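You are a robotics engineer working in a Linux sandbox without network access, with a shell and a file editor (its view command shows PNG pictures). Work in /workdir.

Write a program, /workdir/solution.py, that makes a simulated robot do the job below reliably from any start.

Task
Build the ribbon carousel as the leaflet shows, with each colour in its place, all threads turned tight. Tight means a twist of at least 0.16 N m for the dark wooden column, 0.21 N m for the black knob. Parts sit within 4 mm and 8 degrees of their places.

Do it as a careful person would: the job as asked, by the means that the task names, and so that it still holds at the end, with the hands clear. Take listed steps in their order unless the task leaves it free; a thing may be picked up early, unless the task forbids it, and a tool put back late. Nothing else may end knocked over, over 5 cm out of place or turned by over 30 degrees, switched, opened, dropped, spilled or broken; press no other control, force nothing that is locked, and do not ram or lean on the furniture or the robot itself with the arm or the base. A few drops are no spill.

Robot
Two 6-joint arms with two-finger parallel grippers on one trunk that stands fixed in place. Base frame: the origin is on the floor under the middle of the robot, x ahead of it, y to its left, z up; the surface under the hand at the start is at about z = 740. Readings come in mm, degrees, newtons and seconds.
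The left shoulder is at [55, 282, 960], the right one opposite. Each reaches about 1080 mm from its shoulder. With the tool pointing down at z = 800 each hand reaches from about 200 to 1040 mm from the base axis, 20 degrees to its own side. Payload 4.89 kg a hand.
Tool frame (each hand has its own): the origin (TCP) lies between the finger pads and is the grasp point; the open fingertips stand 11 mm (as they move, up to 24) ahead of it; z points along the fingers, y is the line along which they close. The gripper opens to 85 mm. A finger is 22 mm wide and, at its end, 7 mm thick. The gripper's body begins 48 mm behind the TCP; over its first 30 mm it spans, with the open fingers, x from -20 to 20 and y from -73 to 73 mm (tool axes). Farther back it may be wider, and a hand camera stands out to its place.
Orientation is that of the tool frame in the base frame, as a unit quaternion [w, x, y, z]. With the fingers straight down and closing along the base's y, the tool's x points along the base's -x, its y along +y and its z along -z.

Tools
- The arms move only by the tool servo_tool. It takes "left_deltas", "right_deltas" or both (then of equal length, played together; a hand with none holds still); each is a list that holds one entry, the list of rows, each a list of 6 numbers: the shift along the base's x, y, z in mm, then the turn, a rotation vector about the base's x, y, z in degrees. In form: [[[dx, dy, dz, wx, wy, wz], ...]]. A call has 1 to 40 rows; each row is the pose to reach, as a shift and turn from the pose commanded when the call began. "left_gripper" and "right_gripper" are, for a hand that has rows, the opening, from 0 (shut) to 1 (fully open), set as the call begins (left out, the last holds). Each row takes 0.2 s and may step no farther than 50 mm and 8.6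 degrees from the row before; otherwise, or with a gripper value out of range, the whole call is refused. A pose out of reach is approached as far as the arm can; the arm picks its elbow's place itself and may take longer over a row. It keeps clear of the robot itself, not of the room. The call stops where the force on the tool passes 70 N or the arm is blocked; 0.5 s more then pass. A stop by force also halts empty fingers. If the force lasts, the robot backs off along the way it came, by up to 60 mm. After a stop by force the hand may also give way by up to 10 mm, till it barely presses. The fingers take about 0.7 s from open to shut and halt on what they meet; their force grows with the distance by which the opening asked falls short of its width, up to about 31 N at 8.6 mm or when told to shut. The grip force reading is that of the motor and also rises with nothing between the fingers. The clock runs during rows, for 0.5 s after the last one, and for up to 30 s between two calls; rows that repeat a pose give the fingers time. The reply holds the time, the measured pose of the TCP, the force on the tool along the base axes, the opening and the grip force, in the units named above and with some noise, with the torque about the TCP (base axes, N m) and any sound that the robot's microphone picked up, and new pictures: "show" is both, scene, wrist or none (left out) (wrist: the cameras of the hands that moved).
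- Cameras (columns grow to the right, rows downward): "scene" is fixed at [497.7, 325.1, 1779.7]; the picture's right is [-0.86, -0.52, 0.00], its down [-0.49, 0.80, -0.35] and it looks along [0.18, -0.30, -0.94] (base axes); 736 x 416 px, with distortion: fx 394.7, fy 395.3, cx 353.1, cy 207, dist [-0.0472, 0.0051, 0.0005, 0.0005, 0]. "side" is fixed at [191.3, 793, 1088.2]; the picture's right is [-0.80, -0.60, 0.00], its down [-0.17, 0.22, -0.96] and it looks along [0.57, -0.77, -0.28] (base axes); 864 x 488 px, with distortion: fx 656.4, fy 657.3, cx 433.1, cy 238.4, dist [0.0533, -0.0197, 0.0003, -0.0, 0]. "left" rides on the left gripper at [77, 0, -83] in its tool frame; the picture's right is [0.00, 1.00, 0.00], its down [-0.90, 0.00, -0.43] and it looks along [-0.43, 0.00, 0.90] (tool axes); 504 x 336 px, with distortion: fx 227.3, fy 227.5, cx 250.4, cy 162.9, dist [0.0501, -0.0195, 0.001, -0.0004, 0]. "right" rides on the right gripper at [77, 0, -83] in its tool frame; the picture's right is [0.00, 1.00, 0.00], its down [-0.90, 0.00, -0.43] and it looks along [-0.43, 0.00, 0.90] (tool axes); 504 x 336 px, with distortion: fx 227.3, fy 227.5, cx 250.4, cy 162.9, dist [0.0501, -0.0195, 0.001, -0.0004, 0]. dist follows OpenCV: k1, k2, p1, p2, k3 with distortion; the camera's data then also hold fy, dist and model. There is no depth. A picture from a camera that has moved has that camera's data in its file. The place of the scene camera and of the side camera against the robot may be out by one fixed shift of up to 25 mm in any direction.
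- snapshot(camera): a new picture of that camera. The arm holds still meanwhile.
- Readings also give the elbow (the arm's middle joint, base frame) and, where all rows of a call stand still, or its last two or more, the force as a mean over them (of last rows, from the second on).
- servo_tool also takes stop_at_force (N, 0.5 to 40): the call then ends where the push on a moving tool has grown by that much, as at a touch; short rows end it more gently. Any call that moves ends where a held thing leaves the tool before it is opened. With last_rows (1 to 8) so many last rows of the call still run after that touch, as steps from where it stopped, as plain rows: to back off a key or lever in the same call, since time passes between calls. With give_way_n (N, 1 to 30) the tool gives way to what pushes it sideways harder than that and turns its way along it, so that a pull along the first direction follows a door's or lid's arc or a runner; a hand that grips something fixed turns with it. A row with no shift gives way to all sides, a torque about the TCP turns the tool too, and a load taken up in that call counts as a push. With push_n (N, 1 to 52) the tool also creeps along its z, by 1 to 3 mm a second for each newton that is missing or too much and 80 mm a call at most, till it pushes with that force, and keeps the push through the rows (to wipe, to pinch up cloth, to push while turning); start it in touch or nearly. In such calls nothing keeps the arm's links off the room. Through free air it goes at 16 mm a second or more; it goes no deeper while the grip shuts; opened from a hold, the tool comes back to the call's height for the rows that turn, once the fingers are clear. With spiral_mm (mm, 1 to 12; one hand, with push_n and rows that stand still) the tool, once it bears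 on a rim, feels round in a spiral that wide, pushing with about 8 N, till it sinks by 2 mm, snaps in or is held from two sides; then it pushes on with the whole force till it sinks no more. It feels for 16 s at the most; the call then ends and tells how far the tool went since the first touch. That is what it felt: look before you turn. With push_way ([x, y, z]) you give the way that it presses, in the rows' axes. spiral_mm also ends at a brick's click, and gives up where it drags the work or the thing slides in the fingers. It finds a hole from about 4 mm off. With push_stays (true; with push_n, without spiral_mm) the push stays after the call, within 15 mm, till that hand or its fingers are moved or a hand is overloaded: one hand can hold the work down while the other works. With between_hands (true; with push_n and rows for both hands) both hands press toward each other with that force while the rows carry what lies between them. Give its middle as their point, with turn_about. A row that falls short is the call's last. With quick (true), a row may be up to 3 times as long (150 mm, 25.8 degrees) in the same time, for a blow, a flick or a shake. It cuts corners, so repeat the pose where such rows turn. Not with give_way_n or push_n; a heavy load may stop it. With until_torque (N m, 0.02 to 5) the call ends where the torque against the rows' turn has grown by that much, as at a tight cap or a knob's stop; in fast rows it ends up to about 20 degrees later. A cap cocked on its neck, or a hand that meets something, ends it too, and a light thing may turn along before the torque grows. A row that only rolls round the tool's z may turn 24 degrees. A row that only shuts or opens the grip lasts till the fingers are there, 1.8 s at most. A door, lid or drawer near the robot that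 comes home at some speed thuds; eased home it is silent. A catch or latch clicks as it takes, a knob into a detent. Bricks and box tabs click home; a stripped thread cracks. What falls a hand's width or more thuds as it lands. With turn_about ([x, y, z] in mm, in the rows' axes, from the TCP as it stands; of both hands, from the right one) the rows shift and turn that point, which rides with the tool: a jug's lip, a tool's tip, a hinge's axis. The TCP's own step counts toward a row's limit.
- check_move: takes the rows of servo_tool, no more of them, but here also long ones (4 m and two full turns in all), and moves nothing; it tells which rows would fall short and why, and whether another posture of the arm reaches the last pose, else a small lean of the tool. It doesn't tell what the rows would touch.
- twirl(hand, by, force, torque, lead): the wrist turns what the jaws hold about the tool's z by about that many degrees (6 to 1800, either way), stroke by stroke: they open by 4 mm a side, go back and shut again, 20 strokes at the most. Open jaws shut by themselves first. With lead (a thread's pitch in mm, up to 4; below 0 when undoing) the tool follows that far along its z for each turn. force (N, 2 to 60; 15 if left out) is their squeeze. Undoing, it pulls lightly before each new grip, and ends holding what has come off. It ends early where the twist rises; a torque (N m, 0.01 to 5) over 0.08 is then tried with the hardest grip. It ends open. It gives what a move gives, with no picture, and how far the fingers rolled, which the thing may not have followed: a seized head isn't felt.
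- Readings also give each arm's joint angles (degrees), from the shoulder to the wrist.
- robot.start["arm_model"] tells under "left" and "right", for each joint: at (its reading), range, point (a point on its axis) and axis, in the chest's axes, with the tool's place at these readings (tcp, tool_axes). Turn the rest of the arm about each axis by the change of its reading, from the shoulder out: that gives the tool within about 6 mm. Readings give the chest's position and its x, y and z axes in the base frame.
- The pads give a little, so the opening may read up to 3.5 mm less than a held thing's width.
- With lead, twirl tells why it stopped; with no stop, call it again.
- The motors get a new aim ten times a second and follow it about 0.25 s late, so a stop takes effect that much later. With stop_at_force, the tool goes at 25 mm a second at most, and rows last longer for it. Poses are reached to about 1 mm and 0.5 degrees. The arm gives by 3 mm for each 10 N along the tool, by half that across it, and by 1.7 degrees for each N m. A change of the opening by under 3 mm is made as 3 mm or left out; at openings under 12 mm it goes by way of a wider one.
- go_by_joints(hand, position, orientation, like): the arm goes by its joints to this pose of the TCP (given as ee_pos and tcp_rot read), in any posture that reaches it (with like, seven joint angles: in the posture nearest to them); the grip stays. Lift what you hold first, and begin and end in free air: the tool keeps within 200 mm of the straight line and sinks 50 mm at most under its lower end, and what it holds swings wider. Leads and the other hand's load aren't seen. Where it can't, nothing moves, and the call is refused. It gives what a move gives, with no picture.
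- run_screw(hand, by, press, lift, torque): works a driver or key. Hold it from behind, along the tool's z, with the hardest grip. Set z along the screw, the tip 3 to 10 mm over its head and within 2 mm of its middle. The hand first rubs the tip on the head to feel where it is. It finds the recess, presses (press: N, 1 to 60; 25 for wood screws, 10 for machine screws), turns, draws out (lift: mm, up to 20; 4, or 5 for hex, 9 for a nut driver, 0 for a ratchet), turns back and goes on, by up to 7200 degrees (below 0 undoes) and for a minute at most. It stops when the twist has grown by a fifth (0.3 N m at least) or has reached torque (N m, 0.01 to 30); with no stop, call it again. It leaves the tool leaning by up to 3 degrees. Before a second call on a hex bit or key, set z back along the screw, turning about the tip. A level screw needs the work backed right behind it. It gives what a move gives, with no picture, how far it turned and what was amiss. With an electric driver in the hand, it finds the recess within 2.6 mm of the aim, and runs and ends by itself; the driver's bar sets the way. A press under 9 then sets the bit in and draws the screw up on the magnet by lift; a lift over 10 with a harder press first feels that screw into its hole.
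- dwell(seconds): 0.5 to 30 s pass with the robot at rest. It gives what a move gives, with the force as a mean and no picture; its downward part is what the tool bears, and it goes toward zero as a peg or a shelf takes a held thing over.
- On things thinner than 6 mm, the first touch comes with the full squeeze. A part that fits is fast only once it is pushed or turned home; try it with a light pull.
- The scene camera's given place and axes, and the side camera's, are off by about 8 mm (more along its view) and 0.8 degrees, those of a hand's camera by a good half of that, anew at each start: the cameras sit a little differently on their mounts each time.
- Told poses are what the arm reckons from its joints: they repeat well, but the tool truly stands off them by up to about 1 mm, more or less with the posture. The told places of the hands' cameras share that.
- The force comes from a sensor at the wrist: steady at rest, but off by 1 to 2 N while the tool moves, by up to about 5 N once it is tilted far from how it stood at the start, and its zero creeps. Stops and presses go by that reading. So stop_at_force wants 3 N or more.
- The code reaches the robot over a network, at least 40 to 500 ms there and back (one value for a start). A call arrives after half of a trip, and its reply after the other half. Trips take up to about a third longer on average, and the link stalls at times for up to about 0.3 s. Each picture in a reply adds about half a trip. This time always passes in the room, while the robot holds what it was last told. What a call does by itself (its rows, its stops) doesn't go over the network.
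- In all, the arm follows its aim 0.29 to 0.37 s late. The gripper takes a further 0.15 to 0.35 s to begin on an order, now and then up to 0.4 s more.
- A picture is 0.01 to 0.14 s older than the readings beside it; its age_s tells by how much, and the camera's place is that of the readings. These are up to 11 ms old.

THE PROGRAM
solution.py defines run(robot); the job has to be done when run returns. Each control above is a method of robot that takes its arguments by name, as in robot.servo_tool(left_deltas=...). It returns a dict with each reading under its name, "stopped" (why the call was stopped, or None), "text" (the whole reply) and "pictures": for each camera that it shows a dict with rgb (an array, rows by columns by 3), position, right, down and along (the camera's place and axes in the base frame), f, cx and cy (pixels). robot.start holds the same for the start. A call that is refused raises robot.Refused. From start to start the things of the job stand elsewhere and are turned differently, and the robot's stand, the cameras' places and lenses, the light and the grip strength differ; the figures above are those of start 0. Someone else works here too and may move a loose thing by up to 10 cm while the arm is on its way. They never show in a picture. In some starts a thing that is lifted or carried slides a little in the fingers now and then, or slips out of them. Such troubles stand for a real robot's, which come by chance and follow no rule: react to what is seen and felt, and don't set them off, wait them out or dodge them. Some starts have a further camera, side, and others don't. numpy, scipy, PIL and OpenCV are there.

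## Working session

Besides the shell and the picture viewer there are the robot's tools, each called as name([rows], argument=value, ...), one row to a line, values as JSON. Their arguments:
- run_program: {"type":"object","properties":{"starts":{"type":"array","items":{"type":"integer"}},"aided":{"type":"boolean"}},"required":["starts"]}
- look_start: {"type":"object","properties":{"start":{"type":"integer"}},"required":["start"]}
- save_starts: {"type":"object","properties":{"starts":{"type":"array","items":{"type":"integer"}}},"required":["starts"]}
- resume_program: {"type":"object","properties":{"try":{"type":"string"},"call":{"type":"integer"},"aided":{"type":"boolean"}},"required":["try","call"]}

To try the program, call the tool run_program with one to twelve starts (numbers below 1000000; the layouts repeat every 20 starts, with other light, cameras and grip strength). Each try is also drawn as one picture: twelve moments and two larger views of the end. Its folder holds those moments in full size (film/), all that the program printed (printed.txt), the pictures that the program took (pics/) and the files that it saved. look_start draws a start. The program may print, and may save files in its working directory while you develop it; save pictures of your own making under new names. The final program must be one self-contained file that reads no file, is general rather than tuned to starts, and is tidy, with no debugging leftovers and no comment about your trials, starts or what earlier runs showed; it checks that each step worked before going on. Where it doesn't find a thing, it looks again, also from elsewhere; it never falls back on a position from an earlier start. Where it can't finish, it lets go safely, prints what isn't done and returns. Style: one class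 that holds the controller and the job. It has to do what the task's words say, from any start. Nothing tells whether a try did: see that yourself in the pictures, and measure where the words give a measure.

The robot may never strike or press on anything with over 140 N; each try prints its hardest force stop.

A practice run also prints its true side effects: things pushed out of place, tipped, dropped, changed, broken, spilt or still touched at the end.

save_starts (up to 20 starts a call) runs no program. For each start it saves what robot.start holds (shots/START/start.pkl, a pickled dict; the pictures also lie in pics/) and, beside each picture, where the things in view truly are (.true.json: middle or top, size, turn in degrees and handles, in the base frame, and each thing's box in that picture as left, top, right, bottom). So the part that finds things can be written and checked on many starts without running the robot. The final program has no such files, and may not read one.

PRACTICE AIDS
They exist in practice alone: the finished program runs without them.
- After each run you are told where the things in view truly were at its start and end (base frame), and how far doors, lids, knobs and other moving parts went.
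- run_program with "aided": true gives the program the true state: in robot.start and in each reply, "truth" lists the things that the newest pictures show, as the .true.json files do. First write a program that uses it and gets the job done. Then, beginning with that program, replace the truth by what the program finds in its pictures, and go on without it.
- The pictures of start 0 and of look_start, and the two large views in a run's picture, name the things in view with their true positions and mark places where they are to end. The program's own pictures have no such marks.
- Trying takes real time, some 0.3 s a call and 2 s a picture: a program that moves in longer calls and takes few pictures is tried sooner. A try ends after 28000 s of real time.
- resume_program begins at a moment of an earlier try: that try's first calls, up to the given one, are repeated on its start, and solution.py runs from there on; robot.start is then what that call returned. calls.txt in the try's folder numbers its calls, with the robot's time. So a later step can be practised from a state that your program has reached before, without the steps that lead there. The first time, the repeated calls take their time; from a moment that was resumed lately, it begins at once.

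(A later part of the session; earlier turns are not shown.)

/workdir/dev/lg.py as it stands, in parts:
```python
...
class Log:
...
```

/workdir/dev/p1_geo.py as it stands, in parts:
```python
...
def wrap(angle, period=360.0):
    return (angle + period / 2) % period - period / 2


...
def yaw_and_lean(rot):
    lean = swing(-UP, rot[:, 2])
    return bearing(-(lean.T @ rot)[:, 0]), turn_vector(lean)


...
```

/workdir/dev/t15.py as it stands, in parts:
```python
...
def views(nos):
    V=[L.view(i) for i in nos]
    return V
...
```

run_program(starts=[152,153,154,155,156,157,158,159,160,161,162,163])

```text
start 152: the program ran to its end; ended at 1071 s after 617 calls; force stops 0; side effects: none; picture: runs/022_start152/film.png
truly, at the start (base frame, mm): carousel foot middle [615.0, 48.0, 758.0], turned -175.0 degrees; wooden spindle middle [522.0, -299.0, 807.0], turned -91.0 degrees; wooden spindle middle [597.0, -300.0, 807.0], turned -91.0 degrees; wooden spindle middle [672.0, -302.0, 807.0], turned -91.0 degrees; purple ribbon spool middle [584.0, 433.0, 767.0], turned -95.0 degrees; yellow ribbon spool middle [764.0, 510.0, 765.0], turned -123.0 degrees; red ribbon spool middle [607.0, 329.0, 761.0], turned 140.0 degrees; teal ribbon spool middle [544.0, 533.0, 760.0], turned 2.0 degrees; pink ribbon spool middle [652.0, 483.0, 756.0], turned -177.0 degrees; blue ribbon spool middle [655.0, 415.0, 761.0], turned -90.0 degrees; orange ribbon spool middle [730.0, 361.0, 760.0], turned 47.0 degrees; green ribbon spool middle [509.0, 335.0, 756.0], turned -86.0 degrees; three-armed cover middle [733.0, -178.0, 760.0], turned -91.0 degrees; dark wooden column middle [584.0, -220.0, 808.0], turned -91.0 degrees; black knob middle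 [567.0, -169.0, 758.0], turned 43.0 degrees; ribbon spool board middle [655.0, 415.0, 743.0], turned -90.0 degrees
truly, at the end (base frame, mm): carousel foot middle [615.0, 49.0, 758.0], turned -175.0 degrees; wooden spindle middle [618.0, -5.0, 821.0], turned -86.0 degrees; wooden spindle middle [660.0, 79.0, 821.0], turned -87.0 degrees; wooden spindle middle [566.0, 73.0, 821.0], turned -86.0 degrees; purple ribbon spool middle [619.0, -4.0, 797.0], turned -137.0 degrees; yellow ribbon spool middle [618.0, -5.0, 837.0], turned -164.0 degrees; red ribbon spool middle [659.0, 80.0, 791.0], turned 141.0 degrees; teal ribbon spool middle [660.0, 79.0, 820.0], turned 7.0 degrees; pink ribbon spool middle [660.0, 79.0, 844.0], turned -172.0 degrees; blue ribbon spool middle [566.0, 72.0, 791.0], turned -40.0 degrees; orange ribbon spool middle [567.0, 72.0, 820.0], turned 31.0 degrees; green ribbon spool middle [566.0, 73.0, 844.0], turned -80.0 degrees; three-armed cover middle [627.0, 56.0, 869.0], turned -59.0 degrees; dark wooden column middle [615.0, 49.0, 823.0], turned -86.0 degrees; black knob middle [615.0, 49.0, 886.0], turned 30.0 degrees; closet door middle [527.0, -616.0, 1056.0], slid to 880.0 (shut 0.0, open 880.0)
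truly, parts that move: closet door slides from 0 (shut) to 880 (open) mm: 880 at the start, 880 to 880 on the way, 880 at the end
Trouble: the orange spool has moved.
The carousel is built.

start 153: the program ran to its end; ended at 1160 s after 606 calls; force stops 0; side effects: none; picture: runs/022_start153/film.png
truly, at the start (base frame, mm): carousel foot middle [664.0, 100.0, 758.0], turned -174.0 degrees; wooden spindle middle [582.0, -271.0, 807.0], turned -95.0 degrees; wooden spindle middle [657.0, -278.0, 807.0], turned -95.0 degrees; wooden spindle middle [732.0, -285.0, 807.0], turned -95.0 degrees; purple ribbon spool middle [543.0, 487.0, 767.0], turned -81.0 degrees; yellow ribbon spool middle [786.0, 494.0, 765.0], turned 101.0 degrees; red ribbon spool middle [665.0, 329.0, 761.0], turned 95.0 degrees; teal ribbon spool middle [626.0, 536.0, 760.0], turned -10.0 degrees; pink ribbon spool middle [705.0, 497.0, 756.0], turned -90.0 degrees; blue ribbon spool middle [669.0, 410.0, 761.0], turned 141.0 degrees; orange ribbon spool middle [817.0, 362.0, 760.0], turned 180.0 degrees; green ribbon spool middle [535.0, 285.0, 755.0], turned 140.0 degrees; three-armed cover middle [802.0, -167.0, 760.0], turned -95.0 degrees; dark wooden column middle [650.0, -197.0, 808.0], turned -95.0 degrees; black knob middle [555.0, -95.0, 758.0], turned 144.0 degrees; carousel parts board middle [710.0, -193.0, 751.0], turned -95.0 degrees
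truly, at the end (base frame, mm): carousel foot middle [664.0, 99.0, 758.0], turned -174.0 degrees; wooden spindle middle [615.0, 121.0, 821.0], turned -94.0 degrees; wooden spindle middle [670.0, 46.0, 821.0], turned -90.0 degrees; wooden spindle middle [708.0, 131.0, 821.0], turned -90.0 degrees; purple ribbon spool middle [671.0, 45.0, 797.0], turned -117.0 degrees; yellow ribbon spool middle [670.0, 45.0, 837.0], turned 66.0 degrees; red ribbon spool middle [708.0, 131.0, 791.0], turned 103.0 degrees; teal ribbon spool middle [708.0, 131.0, 820.0], turned -4.0 degrees; pink ribbon spool middle [708.0, 131.0, 844.0], turned -84.0 degrees; blue ribbon spool middle [615.0, 121.0, 791.0], turned 141.0 degrees; orange ribbon spool middle [615.0, 120.0, 820.0], turned -174.0 degrees; green ribbon spool middle [615.0, 121.0, 844.0], turned 147.0 degrees; three-armed cover middle [675.0, 108.0, 869.0], turned -54.0 degrees; dark wooden column middle [664.0, 99.0, 823.0], turned -90.0 degrees; black knob middle [664.0, 99.0, 886.0], turned 141.0 degrees; closet door middle [577.0, -616.0, 1056.0], slid to 880.0 (shut 0.0, open 880.0)
truly, parts that move: closet door slides from 0 (shut) to 880 (open) mm: 880 at the start, 880 to 880 on the way, 880 at the end
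Trouble: the yellow spool left the fingers.
The carousel is built.

start 154: the program ran to its end; ended at 1344 s after 605 calls; force stops 0; side effects: none; picture: runs/022_start154/film.png
truly, at the start (base frame, mm): carousel foot middle [601.0, 81.0, 758.0], turned -41.0 degrees; wooden spindle middle [539.0, -279.0, 807.0], turned -91.0 degrees; wooden spindle middle [614.0, -281.0, 807.0], turned -91.0 degrees; wooden spindle middle [689.0, -283.0, 807.0], turned -91.0 degrees; purple ribbon spool middle [491.0, 457.0, 767.0], turned 20.0 degrees; yellow ribbon spool middle [742.0, 338.0, 765.0], turned 77.0 degrees; red ribbon spool middle [655.0, 333.0, 761.0], turned -90.0 degrees; teal ribbon spool middle [719.0, 548.0, 759.0], turned -96.0 degrees; pink ribbon spool middle [621.0, 486.0, 756.0], turned -54.0 degrees; blue ribbon spool middle [655.0, 415.0, 761.0], turned -90.0 degrees; orange ribbon spool middle [727.0, 473.0, 760.0], turned -147.0 degrees; green ribbon spool middle [534.0, 285.0, 755.0], turned 115.0 degrees; three-armed cover middle [751.0, -159.0, 760.0], turned -91.0 degrees; dark wooden column middle [601.0, -201.0, 808.0], turned -91.0 degrees; black knob middle [628.0, -102.0, 758.0], turned -5.0 degrees; carousel parts board middle [661.0, -192.0, 751.0], turned -91.0 degrees
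truly, at the end (base frame, mm): carousel foot middle [601.0, 81.0, 758.0], turned -41.0 degrees; wooden spindle middle [549.0, 92.0, 821.0], turned -87.0 degrees; wooden spindle middle [618.0, 30.0, 821.0], turned -73.0 degrees; wooden spindle middle [637.0, 122.0, 821.0], turned -87.0 degrees; purple ribbon spool middle [638.0, 122.0, 797.0], turned 21.0 degrees; yellow ribbon spool middle [637.0, 122.0, 837.0], turned 81.0 degrees; red ribbon spool middle [548.0, 92.0, 791.0], turned -86.0 degrees; teal ribbon spool middle [549.0, 92.0, 820.0], turned -123.0 degrees; pink ribbon spool middle [549.0, 92.0, 844.0], turned -51.0 degrees; blue ribbon spool middle [619.0, 30.0, 791.0], turned -131.0 degrees; orange ribbon spool middle [619.0, 30.0, 820.0], turned -173.0 degrees; green ribbon spool middle [619.0, 30.0, 844.0], turned 87.0 degrees; three-armed cover middle [611.0, 92.0, 869.0], turned -43.0 degrees; dark wooden column middle [601.0, 81.0, 823.0], turned -88.0 degrees; black knob middle [601.0, 81.0, 886.0], turned -23.0 degrees; closet door middle [527.0, -616.0, 1056.0], slid to 880.0 (shut 0.0, open 880.0)
truly, parts that move: closet door slides from 0 (shut) to 880 (open) mm: 880 at the start, 880 to 880 on the way, 880 at the end
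The carousel is built.

start 155: the program ran to its end; ended at 1305 s after 614 calls; force stops 0; side effects: none; picture: runs/022_start155/film.png
truly, at the start (base frame, mm): carousel foot middle [574.0, 104.0, 758.0], turned 53.0 degrees; wooden spindle middle [485.0, -305.0, 807.0], turned -90.0 degrees; wooden spindle middle [560.0, -305.0, 807.0], turned -90.0 degrees; wooden spindle middle [635.0, -305.0, 807.0], turned -90.0 degrees; purple ribbon spool middle [515.0, 407.0, 767.0], turned -80.0 degrees; yellow ribbon spool middle [715.0, 507.0, 765.0], turned -49.0 degrees; red ribbon spool middle [605.0, 333.0, 761.0], turned -90.0 degrees; teal ribbon spool middle [429.0, 317.0, 758.0], turned 71.0 degrees; pink ribbon spool middle [564.0, 503.0, 756.0], turned 82.0 degrees; blue ribbon spool middle [605.0, 415.0, 761.0], turned -90.0 degrees; orange ribbon spool middle [708.0, 383.0, 760.0], turned -169.0 degrees; green ribbon spool middle [500.0, 333.0, 756.0], turned -90.0 degrees; three-armed cover middle [694.0, -180.0, 760.0], turned -90.0 degrees; dark wooden column middle [545.0, -225.0, 808.0], turned -90.0 degrees; black knob middle [717.0, -270.0, 758.0], turned 5.0 degrees; carousel parts board middle [605.0, -215.0, 751.0], turned -90.0 degrees
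truly, at the end (base frame, mm): carousel foot middle [574.0, 104.0, 758.0], turned 53.0 degrees; wooden spindle middle [623.0, 125.0, 821.0], turned -86.0 degrees; wooden spindle middle [567.0, 50.0, 821.0], turned -98.0 degrees; wooden spindle middle [531.0, 137.0, 821.0], turned -97.0 degrees; purple ribbon spool middle [531.0, 137.0, 797.0], turned -86.0 degrees; yellow ribbon spool middle [531.0, 137.0, 837.0], turned -57.0 degrees; red ribbon spool middle [567.0, 50.0, 791.0], turned -38.0 degrees; teal ribbon spool middle [566.0, 51.0, 820.0], turned -11.0 degrees; pink ribbon spool middle [566.0, 51.0, 844.0], turned 120.0 degrees; blue ribbon spool middle [623.0, 125.0, 791.0], turned -98.0 degrees; orange ribbon spool middle [624.0, 125.0, 820.0], turned -177.0 degrees; green ribbon spool middle [623.0, 125.0, 844.0], turned -98.0 degrees; three-armed cover middle [586.0, 109.0, 869.0], turned -67.0 degrees; dark wooden column middle [574.0, 104.0, 823.0], turned -97.0 degrees; black knob middle [574.0, 104.0, 886.0], turned -21.0 degrees; closet door middle [477.0, -616.0, 1056.0], slid to 880.0 (shut 0.0, open 880.0)
truly, parts that move: closet door slides from 0 (shut) to 880 (open) mm: 880 at the start, 880 to 880 on the way, 880 at the end
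The carousel is built.

start 156: the program ran to its end; ended at 1066 s after 581 calls; force stops 0; side effects: none; picture: runs/022_start156/film.png
truly, at the start (base frame, mm): carousel foot middle [773.0, -17.0, 758.0], turned -155.0 degrees; wooden spindle middle [664.0, -394.0, 807.0], turned -85.0 degrees; wooden spindle middle [739.0, -387.0, 807.0], turned -85.0 degrees; wooden spindle middle [814.0, -380.0, 807.0], turned -85.0 degrees; purple ribbon spool middle [582.0, 204.0, 766.0], turned -114.0 degrees; yellow ribbon spool middle [827.0, 404.0, 765.0], turned -175.0 degrees; red ribbon spool middle [755.0, 233.0, 761.0], turned -90.0 degrees; teal ribbon spool middle [582.0, 381.0, 759.0], turned 94.0 degrees; pink ribbon spool middle [697.0, 308.0, 756.0], turned -83.0 degrees; blue ribbon spool middle [823.0, 309.0, 761.0], turned 86.0 degrees; orange ribbon spool middle [848.0, 229.0, 760.0], turned 36.0 degrees; green ribbon spool middle [682.0, 183.0, 755.0], turned 14.0 degrees; three-armed cover middle [861.0, -251.0, 760.0], turned -85.0 degrees; dark wooden column middle [717.0, -309.0, 808.0], turned -85.0 degrees; black knob middle [757.0, -181.0, 758.0], turned -131.0 degrees; ribbon spool board middle [755.0, 315.0, 743.0], turned -90.0 degrees
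truly, at the end (base frame, mm): carousel foot middle [773.0, -17.0, 758.0], turned -155.0 degrees; wooden spindle middle [792.0, -67.0, 821.0], turned -101.0 degrees; wooden spindle middle [807.0, 25.0, 821.0], turned -77.0 degrees; wooden spindle middle [720.0, -8.0, 821.0], turned -98.0 degrees; purple ribbon spool middle [793.0, -67.0, 798.0], turned -157.0 degrees; yellow ribbon spool middle [791.0, -68.0, 838.0], turned 159.0 degrees; red ribbon spool middle [806.0, 26.0, 792.0], turned -66.0 degrees; teal ribbon spool middle [807.0, 25.0, 821.0], turned 122.0 degrees; pink ribbon spool middle [808.0, 24.0, 845.0], turned -73.0 degrees; blue ribbon spool middle [719.0, -11.0, 792.0], turned 79.0 degrees; orange ribbon spool middle [720.0, -9.0, 821.0], turned 30.0 degrees; green ribbon spool middle [720.0, -6.0, 845.0], turned 9.0 degrees; three-armed cover middle [783.0, -7.0, 869.0], turned -44.0 degrees; dark wooden column middle [773.0, -17.0, 823.0], turned -90.0 degrees; black knob middle [773.0, -17.0, 886.0], turned -147.0 degrees; closet door middle [627.0, -716.0, 1056.0], slid to 880.0 (shut 0.0, open 880.0)
truly, parts that move: closet door slides from 0 (shut) to 880 (open) mm: 880 at the start, 880 to 880 on the way, 880 at the end
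Trouble: the yellow spool has moved.
The carousel is built.

start 157: the program ran to its end; ended at 1059 s after 589 calls; force stops 0; side effects: none; picture: runs/022_start157/film.png
truly, at the start (base frame, mm): carousel foot middle [598.0, 76.0, 758.0], turned 59.0 degrees; wooden spindle middle [548.0, -348.0, 807.0], turned -85.0 degrees; wooden spindle middle [623.0, -341.0, 807.0], turned -85.0 degrees; wooden spindle middle [697.0, -335.0, 807.0], turned -85.0 degrees; purple ribbon spool middle [569.0, 384.0, 767.0], turned 145.0 degrees; yellow ribbon spool middle [723.0, 460.0, 765.0], turned 58.0 degrees; red ribbon spool middle [623.0, 275.0, 761.0], turned -69.0 degrees; teal ribbon spool middle [567.0, 461.0, 760.0], turned 2.0 degrees; pink ribbon spool middle [646.0, 444.0, 756.0], turned -178.0 degrees; blue ribbon spool middle [665.0, 357.0, 761.0], turned -92.0 degrees; orange ribbon spool middle [768.0, 306.0, 760.0], turned 71.0 degrees; green ribbon spool middle [487.0, 259.0, 754.0], turned -118.0 degrees; three-armed cover middle [745.0, -206.0, 760.0], turned -85.0 degrees; dark wooden column middle [601.0, -263.0, 808.0], turned -85.0 degrees; black knob middle [508.0, -141.0, 758.0], turned -22.0 degrees; ribbon spool board middle [665.0, 357.0, 743.0], turned -92.0 degrees
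truly, at the end (base frame, mm): carousel foot middle [599.0, 76.0, 758.0], turned 59.0 degrees; wooden spindle middle [647.0, 100.0, 821.0], turned -86.0 degrees; wooden spindle middle [596.0, 22.0, 821.0], turned -85.0 degrees; wooden spindle middle [554.0, 105.0, 821.0], turned -87.0 degrees; purple ribbon spool middle [553.0, 104.0, 797.0], turned 143.0 degrees; yellow ribbon spool middle [554.0, 105.0, 837.0], turned 58.0 degrees; red ribbon spool middle [598.0, 22.0, 791.0], turned -29.0 degrees; teal ribbon spool middle [597.0, 22.0, 820.0], turned 61.0 degrees; pink ribbon spool middle [596.0, 21.0, 844.0], turned 136.0 degrees; blue ribbon spool middle [646.0, 101.0, 791.0], turned -93.0 degrees; orange ribbon spool middle [647.0, 101.0, 820.0], turned 85.0 degrees; green ribbon spool middle [647.0, 100.0, 844.0], turned -118.0 degrees; three-armed cover middle [612.0, 82.0, 869.0], turned -66.0 degrees; dark wooden column middle [599.0, 76.0, 823.0], turned -86.0 degrees; black knob middle [599.0, 76.0, 886.0], turned -42.0 degrees; closet door middle [527.0, -666.0, 1056.0], slid to 880.0 (shut 0.0, open 880.0)
truly, parts that move: closet door slides from 0 (shut) to 880 (open) mm: 880 at the start, 880 to 880 on the way, 880 at the end
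Trouble: the purple spool has moved.
The carousel is built.

start 158: the program ran to its end; ended at 1185 s after 617 calls; force stops 0; side effects: none; picture: runs/022_start158/film.png
truly, at the start (base frame, mm): carousel foot middle [699.0, 93.0, 758.0], turned -110.0 degrees; wooden spindle middle [539.0, -298.0, 807.0], turned -93.0 degrees; wooden spindle middle [614.0, -301.0, 807.0], turned -93.0 degrees; wooden spindle middle [688.0, -305.0, 807.0], turned -93.0 degrees; purple ribbon spool middle [539.0, 460.0, 767.0], turned 2.0 degrees; yellow ribbon spool middle [711.0, 489.0, 765.0], turned 87.0 degrees; red ribbon spool middle [723.0, 325.0, 761.0], turned 3.0 degrees; teal ribbon spool middle [555.0, 526.0, 760.0], turned -92.0 degrees; pink ribbon spool middle [625.0, 527.0, 756.0], turned -160.0 degrees; blue ribbon spool middle [638.0, 420.0, 761.0], turned 69.0 degrees; orange ribbon spool middle [753.0, 416.0, 760.0], turned 136.0 degrees; green ribbon spool middle [565.0, 286.0, 755.0], turned 69.0 degrees; three-armed cover middle [753.0, -183.0, 760.0], turned -93.0 degrees; dark wooden column middle [603.0, -221.0, 808.0], turned -93.0 degrees; black knob middle [489.0, -343.0, 752.0], turned 124.0 degrees; carousel parts board middle [663.0, -214.0, 751.0], turned -93.0 degrees
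truly, at the end (base frame, mm): carousel foot middle [700.0, 94.0, 758.0], turned -115.0 degrees; wooden spindle middle [695.0, 148.0, 821.0], turned -19.0 degrees; wooden spindle middle [657.0, 62.0, 821.0], turned -111.0 degrees; wooden spindle middle [750.0, 72.0, 821.0], turned -126.0 degrees; purple ribbon spool middle [750.0, 72.0, 797.0], turned -25.0 degrees; yellow ribbon spool middle [750.0, 73.0, 837.0], turned 92.0 degrees; red ribbon spool middle [695.0, 148.0, 791.0], turned -30.0 degrees; teal ribbon spool middle [695.0, 147.0, 820.0], turned -129.0 degrees; pink ribbon spool middle [694.0, 147.0, 844.0], turned 178.0 degrees; blue ribbon spool middle [657.0, 63.0, 791.0], turned 70.0 degrees; orange ribbon spool middle [658.0, 62.0, 820.0], turned 122.0 degrees; green ribbon spool middle [658.0, 62.0, 844.0], turned 45.0 degrees; three-armed cover middle [699.0, 107.0, 869.0], turned 7.0 degrees; dark wooden column middle [700.0, 94.0, 823.0], turned -103.0 degrees; black knob middle [700.0, 94.0, 886.0], turned 100.0 degrees; closet door middle [527.0, -616.0, 1056.0], slid to 880.0 (shut 0.0, open 880.0)
truly, parts that move: closet door slides from 0 (shut) to 880 (open) mm: 880 at the start, 880 to 880 on the way, 880 at the end
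The carousel is built.

start 159: the program ran to its end; ended at 1140 s after 624 calls; force stops 0; side effects: none; picture: runs/022_start159/film.png
truly, at the start (base frame, mm): carousel foot middle [627.0, 50.0, 758.0], turned 149.0 degrees; wooden spindle middle [507.0, -326.0, 807.0], turned -86.0 degrees; wooden spindle middle [582.0, -320.0, 807.0], turned -86.0 degrees; wooden spindle middle [657.0, -315.0, 807.0], turned -86.0 degrees; purple ribbon spool middle [526.0, 464.0, 767.0], turned 22.0 degrees; yellow ribbon spool middle [625.0, 373.0, 765.0], turned -90.0 degrees; red ribbon spool middle [705.0, 291.0, 761.0], turned -51.0 degrees; teal ribbon spool middle [444.0, 472.0, 760.0], turned 54.0 degrees; pink ribbon spool middle [605.0, 447.0, 756.0], turned -90.0 degrees; blue ribbon spool middle [585.0, 287.0, 761.0], turned -117.0 degrees; orange ribbon spool middle [702.0, 396.0, 760.0], turned 178.0 degrees; green ribbon spool middle [452.0, 273.0, 756.0], turned 134.0 degrees; three-armed cover middle [706.0, -186.0, 760.0], turned -86.0 degrees; dark wooden column middle [561.0, -242.0, 808.0], turned -86.0 degrees; black knob middle [434.0, -316.0, 755.0], turned 93.0 degrees; carousel parts board middle [620.0, -227.0, 751.0], turned -86.0 degrees
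truly, at the end (base frame, mm): carousel foot middle [627.0, 50.0, 758.0], turned 149.0 degrees; wooden spindle middle [602.0, 98.0, 821.0], turned -90.0 degrees; wooden spindle middle [681.0, 47.0, 821.0], turned -87.0 degrees; wooden spindle middle [598.0, 4.0, 821.0], turned -69.0 degrees; purple ribbon spool middle [599.0, 4.0, 797.0], turned 33.0 degrees; yellow ribbon spool middle [598.0, 5.0, 837.0], turned -77.0 degrees; red ribbon spool middle [681.0, 48.0, 791.0], turned -50.0 degrees; teal ribbon spool middle [681.0, 48.0, 820.0], turned 51.0 degrees; pink ribbon spool middle [681.0, 47.0, 844.0], turned -91.0 degrees; blue ribbon spool middle [601.0, 97.0, 791.0], turned -148.0 degrees; orange ribbon spool middle [602.0, 97.0, 820.0], turned 146.0 degrees; green ribbon spool middle [603.0, 98.0, 844.0], turned 117.0 degrees; three-armed cover middle [641.0, 49.0, 869.0], turned -95.0 degrees; dark wooden column middle [627.0, 50.0, 823.0], turned -87.0 degrees; black knob middle [627.0, 50.0, 886.0], turned -57.0 degrees; closet door middle [477.0, -666.0, 1056.0], slid to 880.0 (shut 0.0, open 880.0)
truly, parts that move: closet door slides from 0 (shut) to 880 (open) mm: 880 at the start, 880 to 880 on the way, 880 at the end
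Trouble: the pink spool has moved.
The carousel is built.

start 160: the program ran to its end; ended at 1141 s after 597 calls; force stops 0; side effects: none; picture: runs/022_start160/film.png
truly, at the start (base frame, mm): carousel foot middle [711.0, 71.0, 758.0], turned -91.0 degrees; wooden spindle middle [579.0, -282.0, 807.0], turned -100.0 degrees; wooden spindle middle [653.0, -294.0, 807.0], turned -100.0 degrees; wooden spindle middle [727.0, -307.0, 807.0], turned -100.0 degrees; purple ribbon spool middle [637.0, 382.0, 767.0], turned -96.0 degrees; yellow ribbon spool middle [665.0, 467.0, 765.0], turned -40.0 degrees; red ribbon spool middle [705.0, 283.0, 761.0], turned -90.0 degrees; teal ribbon spool middle [529.0, 375.0, 758.0], turned -135.0 degrees; pink ribbon spool middle [780.0, 290.0, 756.0], turned -53.0 degrees; blue ribbon spool middle [742.0, 451.0, 761.0], turned -8.0 degrees; orange ribbon spool middle [810.0, 365.0, 760.0], turned -90.0 degrees; green ribbon spool middle [586.0, 232.0, 755.0], turned -35.0 degrees; three-armed cover middle [806.0, -193.0, 760.0], turned -100.0 degrees; dark wooden column middle [652.0, -213.0, 808.0], turned -100.0 degrees; black knob middle [578.0, -398.0, 752.0], turned 91.0 degrees; ribbon spool board middle [705.0, 365.0, 743.0], turned -90.0 degrees
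truly, at the end (base frame, mm): carousel foot middle [711.0, 72.0, 758.0], turned -91.0 degrees; wooden spindle middle [682.0, 26.0, 821.0], turned -84.0 degrees; wooden spindle middle [765.0, 71.0, 821.0], turned -102.0 degrees; wooden spindle middle [685.0, 119.0, 821.0], turned -114.0 degrees; purple ribbon spool middle [765.0, 71.0, 797.0], turned -99.0 degrees; yellow ribbon spool middle [765.0, 71.0, 837.0], turned -42.0 degrees; red ribbon spool middle [684.0, 119.0, 791.0], turned -106.0 degrees; teal ribbon spool middle [686.0, 120.0, 820.0], turned -151.0 degrees; pink ribbon spool middle [685.0, 119.0, 844.0], turned -65.0 degrees; blue ribbon spool middle [683.0, 26.0, 791.0], turned -3.0 degrees; orange ribbon spool middle [682.0, 26.0, 820.0], turned -61.0 degrees; green ribbon spool middle [683.0, 26.0, 844.0], turned -22.0 degrees; three-armed cover middle [724.0, 72.0, 869.0], turned -92.0 degrees; dark wooden column middle [711.0, 72.0, 823.0], turned -101.0 degrees; black knob middle [711.0, 72.0, 886.0], turned 73.0 degrees; closet door middle [577.0, -666.0, 1056.0], slid to 880.0 (shut 0.0, open 880.0)
truly, parts that move: closet door slides from 0 (shut) to 880 (open) mm: 880 at the start, 880 to 880 on the way, 880 at the end
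Trouble: the blue spool has moved.
The carousel is built.

start 161: the program ran to its end; ended at 1207 s after 641 calls; force stops 0; side effects: none; picture: runs/022_start161/film.png
truly, at the start (base frame, mm): carousel foot middle [702.0, -10.0, 758.0], turned -135.0 degrees; wooden spindle middle [592.0, -378.0, 807.0], turned -91.0 degrees; wooden spindle middle [667.0, -379.0, 807.0], turned -91.0 degrees; wooden spindle middle [741.0, -381.0, 807.0], turned -91.0 degrees; purple ribbon spool middle [533.0, 214.0, 766.0], turned 129.0 degrees; yellow ribbon spool middle [658.0, 328.0, 765.0], turned -1.0 degrees; red ribbon spool middle [707.0, 237.0, 761.0], turned -92.0 degrees; teal ribbon spool middle [576.0, 400.0, 760.0], turned -120.0 degrees; pink ribbon spool middle [657.0, 401.0, 756.0], turned -106.0 degrees; blue ribbon spool middle [734.0, 349.0, 761.0], turned 148.0 degrees; orange ribbon spool middle [788.0, 246.0, 760.0], turned -113.0 degrees; green ribbon spool middle [638.0, 240.0, 756.0], turned 163.0 degrees; three-armed cover middle [803.0, -257.0, 760.0], turned -91.0 degrees; dark wooden column middle [653.0, -299.0, 808.0], turned -91.0 degrees; black knob middle [564.0, -194.0, 758.0], turned -178.0 degrees; ribbon spool board middle [710.0, 319.0, 743.0], turned -92.0 degrees
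truly, at the end (base frame, mm): carousel foot middle [702.0, -10.0, 758.0], turned -135.0 degrees; wooden spindle middle [650.0, -23.0, 821.0], turned -91.0 degrees; wooden spindle middle [716.0, 43.0, 821.0], turned -171.0 degrees; wooden spindle middle [741.0, -48.0, 821.0], turned -79.0 degrees; purple ribbon spool middle [741.0, -48.0, 797.0], turned 134.0 degrees; yellow ribbon spool middle [741.0, -48.0, 837.0], turned -31.0 degrees; red ribbon spool middle [716.0, 43.0, 791.0], turned -47.0 degrees; teal ribbon spool middle [716.0, 43.0, 820.0], turned -75.0 degrees; pink ribbon spool middle [716.0, 43.0, 844.0], turned -76.0 degrees; blue ribbon spool middle [650.0, -24.0, 791.0], turned 147.0 degrees; orange ribbon spool middle [651.0, -24.0, 820.0], turned -113.0 degrees; green ribbon spool middle [650.0, -24.0, 844.0], turned 164.0 degrees; three-armed cover middle [706.0, 4.0, 869.0], turned -16.0 degrees; dark wooden column middle [702.0, -10.0, 823.0], turned -91.0 degrees; black knob middle [702.0, -10.0, 886.0], turned 165.0 degrees; closet door middle [577.0, -716.0, 1056.0], slid to 880.0 (shut 0.0, open 880.0)
truly, parts that move: closet door slides from 0 (shut) to 880 (open) mm: 880 at the start, 880 to 880 on the way, 880 at the end
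Trouble: the left spindle left the fingers.
Trouble: the blue spool has moved.
Trouble: the purple spool left the fingers.
The carousel is built.

start 162: the program ran to its end; ended at 1240 s after 632 calls; force stops 0; side effects: none; picture: runs/022_start162/film.png
truly, at the start (base frame, mm): carousel foot middle [663.0, -1.0, 758.0], turned 87.0 degrees; wooden spindle middle [542.0, -350.0, 807.0], turned -94.0 degrees; wooden spindle middle [617.0, -355.0, 807.0], turned -94.0 degrees; wooden spindle middle [692.0, -361.0, 807.0], turned -94.0 degrees; purple ribbon spool middle [564.0, 313.0, 767.0], turned 28.0 degrees; yellow ribbon spool middle [738.0, 278.0, 765.0], turned 75.0 degrees; red ribbon spool middle [644.0, 297.0, 761.0], turned -28.0 degrees; teal ribbon spool middle [481.0, 412.0, 758.0], turned 117.0 degrees; pink ribbon spool middle [629.0, 462.0, 756.0], turned -80.0 degrees; blue ribbon spool middle [655.0, 365.0, 761.0], turned -90.0 degrees; orange ribbon spool middle [760.0, 365.0, 760.0], turned -90.0 degrees; green ribbon spool middle [539.0, 235.0, 755.0], turned -177.0 degrees; three-armed cover middle [759.0, -240.0, 760.0], turned -94.0 degrees; dark wooden column middle [608.0, -274.0, 808.0], turned -94.0 degrees; black knob middle [655.0, -284.0, 758.0], turned 142.0 degrees; carousel parts board middle [668.0, -269.0, 751.0], turned -94.0 degrees
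truly, at the end (base frame, mm): carousel foot middle [663.0, -2.0, 758.0], turned 86.0 degrees; wooden spindle middle [685.0, -51.0, 821.0], turned -113.0 degrees; wooden spindle middle [694.0, 42.0, 821.0], turned -83.0 degrees; wooden spindle middle [609.0, 4.0, 821.0], turned -102.0 degrees; purple ribbon spool middle [609.0, 3.0, 797.0], turned 23.0 degrees; yellow ribbon spool middle [609.0, 4.0, 838.0], turned 72.0 degrees; red ribbon spool middle [686.0, -51.0, 791.0], turned -46.0 degrees; teal ribbon spool middle [685.0, -51.0, 820.0], turned -22.0 degrees; pink ribbon spool middle [685.0, -51.0, 844.0], turned -98.0 degrees; blue ribbon spool middle [693.0, 42.0, 791.0], turned -109.0 degrees; orange ribbon spool middle [693.0, 42.0, 820.0], turned -79.0 degrees; green ribbon spool middle [694.0, 42.0, 844.0], turned -167.0 degrees; three-armed cover middle [671.0, 10.0, 869.0], turned -38.0 degrees; dark wooden column middle [663.0, -2.0, 823.0], turned -142.0 degrees; black knob middle [663.0, -2.0, 886.0], turned 127.0 degrees; closet door middle [527.0, -666.0, 1056.0], slid to 880.0 (shut 0.0, open 880.0)
truly, parts that move: closet door slides from 0 (shut) to 880 (open) mm: 880 at the start, 880 to 880 on the way, 880 at the end
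Trouble: the dark wooden column left the fingers.
Trouble: the yellow spool left the fingers.
The carousel is built.

start 163: the program ran to its end; ended at 1205 s after 595 calls; force stops 0; side effects: none; picture: runs/022_start163/film.png
truly, at the start (base frame, mm): carousel foot middle [602.0, 80.0, 758.0], turned -32.0 degrees; wooden spindle middle [535.0, -355.0, 807.0], turned -90.0 degrees; wooden spindle middle [610.0, -355.0, 807.0], turned -90.0 degrees; wooden spindle middle [685.0, -355.0, 807.0], turned -90.0 degrees; purple ribbon spool middle [550.0, 364.0, 767.0], turned -89.0 degrees; yellow ribbon spool middle [692.0, 431.0, 765.0], turned 88.0 degrees; red ribbon spool middle [754.0, 301.0, 761.0], turned -74.0 degrees; teal ribbon spool middle [548.0, 446.0, 760.0], turned -89.0 degrees; pink ribbon spool middle [625.0, 468.0, 756.0], turned 90.0 degrees; blue ribbon spool middle [671.0, 321.0, 761.0], turned 151.0 degrees; orange ribbon spool middle [763.0, 381.0, 760.0], turned 180.0 degrees; green ribbon spool middle [538.0, 266.0, 756.0], turned 62.0 degrees; three-armed cover middle [744.0, -230.0, 760.0], turned -90.0 degrees; dark wooden column middle [595.0, -275.0, 808.0], turned -90.0 degrees; black knob middle [539.0, -127.0, 755.0], turned -165.0 degrees; ribbon spool board middle [655.0, 366.0, 743.0], turned -89.0 degrees
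truly, at the end (base frame, mm): carousel foot middle [602.0, 81.0, 758.0], turned -32.0 degrees; wooden spindle middle [548.0, 83.0, 821.0], turned -93.0 degrees; wooden spindle middle [627.0, 33.0, 821.0], turned -108.0 degrees; wooden spindle middle [631.0, 126.0, 821.0], turned -89.0 degrees; purple ribbon spool middle [631.0, 126.0, 797.0], turned -76.0 degrees; yellow ribbon spool middle [631.0, 126.0, 837.0], turned 100.0 degrees; red ribbon spool middle [548.0, 83.0, 791.0], turned -92.0 degrees; teal ribbon spool middle [549.0, 83.0, 820.0], turned -91.0 degrees; pink ribbon spool middle [548.0, 83.0, 844.0], turned 82.0 degrees; blue ribbon spool middle [627.0, 33.0, 791.0], turned 119.0 degrees; orange ribbon spool middle [627.0, 33.0, 820.0], turned 147.0 degrees; green ribbon spool middle [627.0, 32.0, 844.0], turned 45.0 degrees; three-armed cover middle [609.0, 68.0, 869.0], turned -152.0 degrees; dark wooden column middle [602.0, 81.0, 823.0], turned -93.0 degrees; black knob middle [602.0, 81.0, 886.0], turned 175.0 degrees; closet door middle [527.0, -666.0, 1056.0], slid to 880.0 (shut 0.0, open 880.0)
truly, parts that move: closet door slides from 0 (shut) to 880 (open) mm: 880 at the start, 880 to 880 on the way, 880 at the end
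The carousel is built.
```

```bash
cd /workdir; ls runs/022_start156 runs/022_start156/film | head -30; grep -rl "truly, at the end" runs/022_start156 | head; cat dev/lg.py | head -40
```

```text
runs/022_start156:
calls.txt
film
film.png
pics
printed.txt
solution.py

runs/022_start156/film:
00_0s.png
01_42s.png
02_67s.png
03_125s.png
04_184s.png
05_261s.png
06_325s.png
07_459s.png
08_630s.png
09_818s.png
10_912s.png
11_1066s.png
from eng import *
np.set_printoptions(precision=2, suppress=True, linewidth=200)
class Log:
    def __init__(s, run):
        d = pickle.load(open(f'/workdir/runs/{run}/log.pkl', 'rb')); s.views = d['views']; s.calls = d['calls']; s.fits = d['fits']; s.run = run
    def view(s, no):
        e = s.views[no]; v = Record(**e['v']); develop(v, e['white'] if e['white'] is not None else table_white(v.rgb)); v.e = e; return v
    def truth(s, call, name):
        for c in range(call, -1, -1):
            for t in s.calls[c][2].get('truth', []):
                if t['name'] == name: return c, t
    def show(s, a, b, hand='right'):
        for i in range(a, min(b, len(s.calls))):
            st, names, r = s.calls[i]
            w, x, y, z = r[hand + '_tcp_rot']; yl = yaw_and_lean(Rotation.from_quat([x, y, z, w]).as_matrix())
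            print(i, round(r['time_s']), '<'.join(n for n in names[1:5] if n not in ('drive',)), r[hand + '_ee_pos'], round(yl[0], 1), yl[1][:2].round(1), 'F', r[hand + '_force'], 'o', r[hand + '_opening'], (r.get('stopped') or '')[:50])
    def fitsof(s, a, b):
        for n, vs, st, p, sup, cnt in s.fits:
            if a <= s.views[vs[-1]]['call'] <= b: print(n, vs, 'c', s.views[vs[-1]]['call'], st[:3, 3], '->', p[:3, 3], 'yaw %.1f tilt %.1f' % (bearing(p[:3, 0]), tilt(p)), sup, cnt)
```

View /workdir/runs/022_start156/film.png

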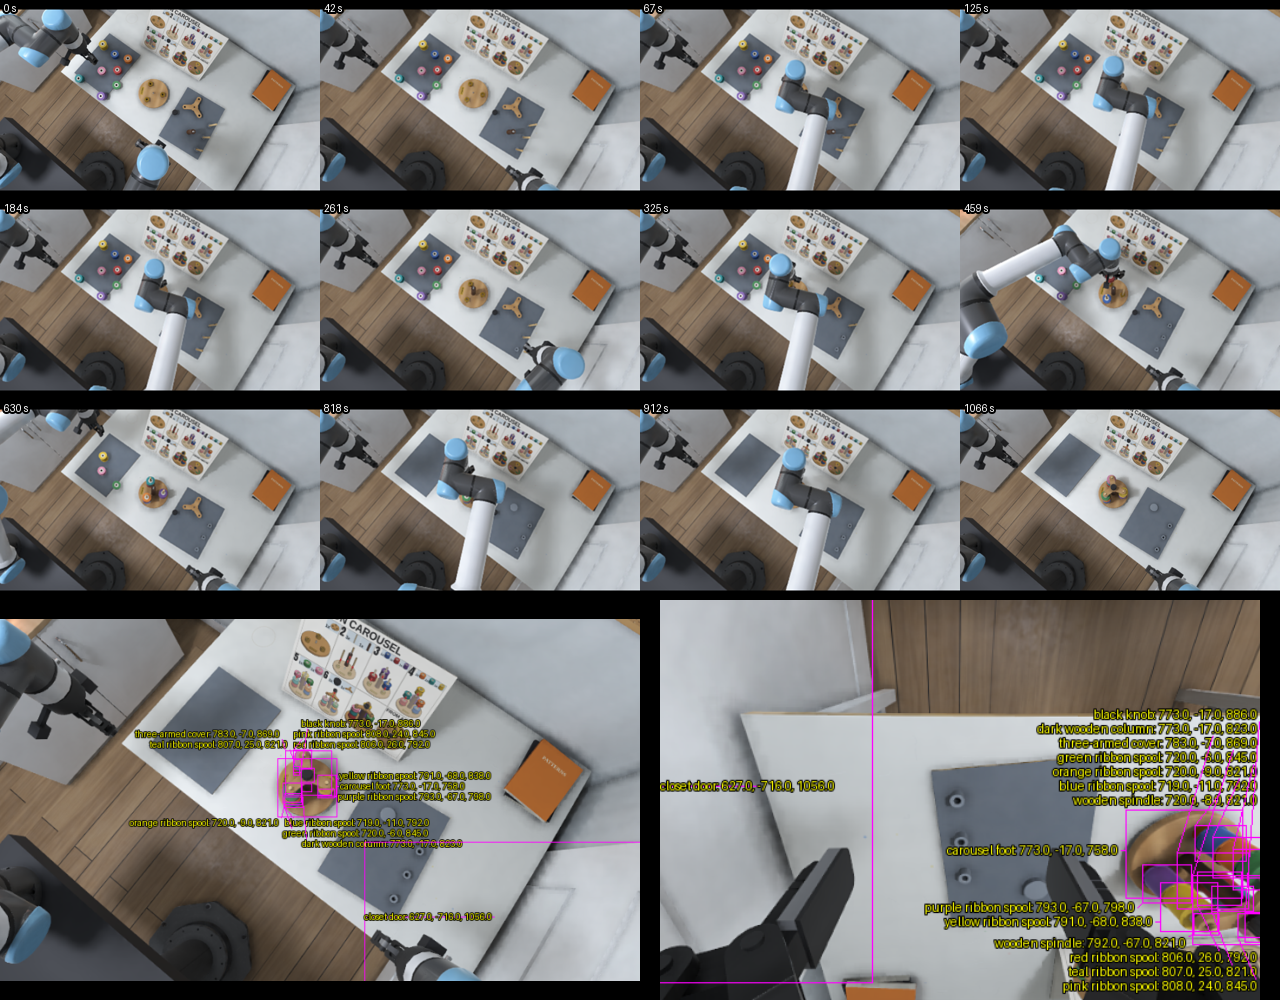

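```bash
cd /workdir/dev; cat > tw1.py <<'E'
from lg import *
import glob,sys
def rel(tr):
    d={t['name']:t for t in tr}
    return d.get('carousel foot'), d.get('three-armed cover')
first=True
for d in sorted(glob.glob('/workdir/runs/021_start*')+glob.glob('/workdir/runs/015_start*')):
    run=d.split('/')[-1]; L=Log(run); out=[]
    for e in L.views:
        if e['stage'] in('cover','black knob'):
            f,c=rel(e['truth'])
            if first and f: print(f); first=False
            if f and c:
                k=[k for k in c if 'turn' in k or 'yaw' in k][0]; m=[x for x in c if x in('middle','center','centre','position')][0]
                if abs(c[m][2]-869)<2: 
                    v=(e['stage'][0]+':'+e['v'].get('fr','')[:4], round(wrap(c[k]-f[k],120),1), round(f[k],1))
                    if not out or out[-1][1:]!=v[1:]: out.append(v)
    print(run[9:],' '.join('%s %s(%s)'%v for v in out))
E
python tw1.py 2>&1 | cut -c1-260
```

```text
{'name': 'carousel foot', 'centre': [702.0, -9.0, 758.0], 'size': [172.0, 172.0, 36.0], 'yaw': -135.0, 'tilt': 0, 'foot_top_z': [740.0, 776.0]}
81 c:conf 0.0(-135.0) b:conf -6.0(-136.0)
82 c:conf 0.0(87.0)
83 c:conf -1.0(-33.0) b:conf -6.0(-33.0)
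84 c:conf 0.0(34.0) b:conf -5.0(34.0)
85 c:conf 0.0(-59.0) b:conf 1.0(-60.0)
87 c:conf 1.0(22.0) b:conf -2.0(22.0)
91 c:conf 0.0(-110.0) b:conf -8.0(-110.0)
92 c:conf 0.0(-175.0) b:conf -1.0(-175.0)
94 c:conf -1.0(-41.0) b:conf -7.0(-41.0)
97 c:conf 1.0(59.0) b:conf -4.0(59.0)
98 c:conf 0.0(-110.0) b:conf -6.0(-110.0)
99 c:conf 0.0(149.0) b:conf -4.0(149.0)
232 c:conf -1.0(-175.0)
233 c:conf 0.0(-174.0)
234 c:conf 0.0(-41.0) b:conf 1.0(-42.0)
235 c:conf 0.0(53.0) b:conf -4.0(53.0)
236 c:conf -1.0(-156.0)
237 c:conf 1.0(59.0) b:conf -2.0(59.0)
238 c:conf 1.0(-110.0) b:conf -1.0(-110.0)
239 c:conf -1.0(149.0) b:conf -6.0(149.0)
240 c:conf -1.0(-91.0) b:conf -5.0(-92.0)
241 c:conf 0.0(-135.0)
246 c:conf 0.0(-1.0) b:conf -3.0(-1.0)
248 c:conf -1.0(-93.0) b:conf -3.0(-94.0)
```

```bash
cd /workdir/dev; cat > tw2.py <<'E'
from lg import *
import glob,sys
for run in sys.argv[1:]:
    L=Log(run); print('==',run)
    for e in L.views:
        if e['stage']=='black knob' and e['v'].get('fr') in('confirm','peg_tip'):
            d={t['name']:t for t in e['truth']}; f,c,k=d.get('carousel foot'),d.get('three-armed cover'),d.get('black knob')
            print('  view',e['v']['fr'],'c',e['call'],'foot',f and f['yaw'],'cover',c and f and wrap(c['yaw']-f['yaw'],120),'knob',k and (k['centre'][2],k['yaw']))
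    idx=[i for i,c in enumerate(L.calls) if c[0]=='black knob' and 'screw_down' in c[1]]
    st=[i for i in idx if 'until_torque' in L.calls[i][2]['opts']]
    s=''
    for i in idx:
        if i<st[-1]: continue
        r=L.calls[i][2]; h='right' if 'right_deltas' in str(r['opts']) or True else 'left'
        w,x,y,z=r['right_tcp_rot']; yl=yaw_and_lean(Rotation.from_quat([x,y,z,w]).as_matrix())
        if 'steady_twist' in L.calls[i][1] and 'steady_twist' in L.calls[i+1][1]: continue
        if 'steady_twist' in L.calls[i][1] or i==st[-1]: s+=' %.0f:%.2f(%.0f)'%(yl[0],r['right_wrist_torque'][2],r['right_force'][2])
    print('  ',s)
E
python tw2.py 015_start91 015_start94 021_start239 021_start240 021_start233 021_start234 021_start238 015_start85 2>&1 | cut -c1-260
```

```text
== 015_start91
  view peg_tip c 497 foot -110.0 cover 0.0 knob (928.0, 40.0)
  view confirm c 506 foot -110.0 cover 0.0 knob (893.0, 41.0)
  view confirm c 577 foot -110.0 cover -8.0 knob (886.0, 28.0)
    56:-0.18(-0) 58:-0.10(0) 52:0.19(0) 49:0.23(2) 46:0.23(3) 45:0.24(5) 44:0.27(5) 42:0.27(5)
== 015_start94
  view peg_tip c 516 foot -41.0 cover -1.0 knob (929.0, -2.0)
  view confirm c 525 foot -41.0 cover -1.0 knob (893.0, -2.0)
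  view confirm c 596 foot -41.0 cover -7.0 knob (886.0, -8.0)
    57:-0.04(0) 58:-0.02(-0) 53:0.12(-0) 47:0.20(2) 42:0.21(3) 40:0.24(5) 38:0.25(4) 36:0.28(4)
== 021_start239
  view peg_tip c 673 foot 149.0 cover -1.0 knob (928.0, -45.0)
  view confirm c 682 foot 149.0 cover -1.0 knob (893.0, -45.0)
  view confirm c 773 foot 149.0 cover -6.0 knob (886.0, -68.0)
    52:-0.10(0) 52:-0.04(0) 47:0.13(0) 41:0.19(3) 36:0.22(3) 33:0.25(5) 30:0.19(4) 24:0.17(5) 18:0.05(3) 13:0.24(3) 11:0.27(3) 9:0.24(3) 7:0.29(3)
== 021_start240
  view peg_tip c 657 foot -91.0 cover -1.0 knob (928.0, -44.0)
  view confirm c 666 foot -91.0 cover -1.0 knob (893.0, -44.0)
  view confirm c 737 foot -92.0 cover -5.0 knob (886.0, -53.0)
    61:-0.13(0) 61:0.01(0) 55:0.18(0) 51:0.20(3) 48:0.20(3) 45:0.25(6) 43:0.26(6) 41:0.30(5)
== 021_start233
  view peg_tip c 785 foot -174.0 cover 0.0 knob (928.0, -127.0)
  view confirm c 794 foot -174.0 cover 0.0 knob (893.0, -127.0)
  view confirm c 873 foot -174.0 cover 0.0 knob (886.0, -133.0)
    59:-0.04(-1) 59:0.00(-0) 53:0.06(-1) 47:0.14(2) 41:0.18(2) 37:0.22(4) 35:0.22(4) 33:0.24(4) 31:0.31(4) 29:0.29(4)
== 021_start234
  view peg_tip c 645 foot -41.0 cover 0.0 knob (928.0, -7.0)
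  view confirm c 654 foot -41.0 cover 0.0 knob (893.0, -7.0)
  view confirm c 737 foot -42.0 cover 1.0 knob (886.0, -15.0)
    61:-0.09(-0) 61:-0.05(-0) 56:0.15(0) 50:0.17(2) 46:0.14(3) 40:0.23(3) 37:0.24(5) 35:0.26(5) 34:0.26(5) 32:0.24(5) 30:0.29(5)
== 021_start238
  view peg_tip c 585 foot -110.0 cover 1.0 knob (928.0, 127.0)
  view confirm c 595 foot -110.0 cover 1.0 knob (893.0, 128.0)
  view confirm c 658 foot -110.0 cover -1.0 knob (886.0, 114.0)
    54:-0.10(-0) 54:-0.03(-0) 49:0.17(-0) 43:0.23(3) 40:0.29(3) 38:0.32(4)
== 015_start85
  view peg_tip c 504 foot -59.0 cover 0.0 knob (928.0, 148.0)
  view confirm c 513 foot -59.0 cover 0.0 knob (893.0, 147.0)
  view confirm c 593 foot -60.0 cover 1.0 knob (886.0, 134.0)
    -22:-0.28(1) -22:-0.15(0) -28:0.21(-0) -30:0.25(3) -31:0.21(3) -33:0.25(5)
```

```bash
cd /workdir; wc -l runs/022_start156/calls.txt; head -3 runs/022_start156/calls.txt | cut -c1-200; grep -n "until_torque" runs/022_start156/calls.txt | tail -10 | cut -c1-110; sed -n '505,520p' runs/022_start156/calls.txt | cut -c1-120; cd dev; python - <<'E'
from lg import *
L=Log('021_start239'); r=L.calls[682][2]; print([k for k in r]); print([t for t in r['truth'] if t['name'] in('black knob','three-armed cover')], len(r['truth']))
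print(L.views[-1]['seat'][:3,3])
E
```

```text
581 runs/022_start156/calls.txt
1 1.8 s servo_tool
2 3.4 s servo_tool
3 4.3 s servo_tool
505 903.1 s servo_tool
506 904.2 s servo_tool
507 905.2 s servo_tool
508 906.4 s servo_tool
509 909.6 s servo_tool
510 911.0 s servo_tool
511 912.3 s servo_tool
512 914.0 s servo_tool
513 914.9 s servo_tool
514 919.2 s servo_tool
515 920.2 s servo_tool
516 922.2 s servo_tool
517 923.2 s servo_tool
518 924.1 s servo_tool
519 925.1 s servo_tool
520 927.1 s servo_tool
['stopped', 'time_s', 'left_ee_pos', 'left_tcp_rot', 'left_force', 'left_mean force', 'left_wrist_torque', 'left_opening', 'left_finger_force', 'left_joint angles', 'left_elbow', 'right_ee_pos', 'right_tcp_rot', 'right_force', 'right_mean force', 'right_wrist_torque', 'right_opening', 'right_finger_force', 'right_joint angles', 'right_elbow', "right joints allow a turn about the tool's z of", 'chest position', 'chest axes', 'truth', 'opts']
[{'name': 'three-armed cover', 'centre': [641.0, 50.0, 869.0], 'size': [120.0, 108.0, 9.0], 'yaw': -92.0, 'tilt': 0, 'foot_top_z': [864.0, 873.0]}, {'name': 'black knob', 'centre': [627.0, 50.0, 893.0], 'size': [32.0, 32.0, 25.0], 'yaw': -45.0, 'tilt': 0, 'foot_top_z': [881.0, 906.0]}] 16
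[  -1.21  -31.6  -104.07]
```

```bash
cd /workdir; sed -n '496,581p' runs/022_start156/calls.txt | awk '{printf "%s:%.1f ", $1, $2-p; p=$2}'; echo; cd dev; python - <<'E'
from lg import *
L=Log('021_start239')
for i in range(680,696): print(i,L.calls[i][1][1:4],round(L.calls[i][2]['time_s']-L.calls[i-1][2]['time_s'],1), end=' | ')
E
head -3 ../runs/021_start239/calls.txt
```

```text
496:890.4 497:0.9 498:2.4 499:1.3 500:1.4 501:2.1 502:1.0 503:1.5 504:0.9 505:1.2 506:1.1 507:1.0 508:1.2 509:3.2 510:1.4 511:1.3 512:1.7 513:0.9 514:4.3 515:1.0 516:2.0 517:1.0 518:0.9 519:1.0 520:2.0 521:7.9 522:1.4 523:3.2 524:1.5 525:7.6 526:1.3 527:3.2 528:2.1 529:7.9 530:1.4 531:3.1 532:2.1 533:5.9 534:1.4 535:3.1 536:1.3 537:7.2 538:1.4 539:3.1 540:2.1 541:7.1 542:1.4 543:3.4 544:2.0 545:5.6 546:1.1 547:3.1 548:2.1 549:5.9 550:1.4 551:3.1 552:1.4 553:2.1 554:1.0 555:0.9 556:1.0 557:1.3 558:1.0 559:0.9 560:1.0 561:1.1 562:1.0 563:1.0 564:0.9 565:1.1 566:1.0 567:1.0 568:0.9 569:0.9 570:1.0 571:0.9 572:1.0 573:0.9 574:1.0 575:1.0 576:0.9 577:1.8 578:1.1 579:1.7 580:0.9 581:3.1 
680 ['go', 'back_out', 'insert'] 1.7 | 681 ['go', 'travel', 'look_from'] 2.1 | 682 ['stay', 'look', 'look_from'] 1.3 | 683 ['go', 'travel', 'screw_down'] 4.8 | 684 ['go', 'reach', 'screw_down'] 1.4 | 685 ['feel', 'screw_down', 'mount'] 2.4 | 686 ['stay', 'steady_twist', 'screw_down'] 1.3 | 687 ['stay', 'steady_twist', 'screw_down'] 1.3 | 688 ['stay', 'steady_twist', 'screw_down'] 1.3 | 689 ['stay', 'close_on', 'screw_down'] 1.7 | 690 ['roll', 'screw_down', 'mount'] 8.3 | 691 ['stay', 'screw_down', 'mount'] 1.7 | 692 ['roll', 'screw_down', 'mount'] 3.5 | 693 ['stay', 'close_on', 'screw_down'] 2.5 | 694 ['roll', 'screw_down', 'mount'] 6.7 | 695 ['stay', 'screw_down', 'mount'] 1.9 | 1 1.8 s servo_tool
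2 3.7 s servo_tool
3 5.0 s servo_tool
```

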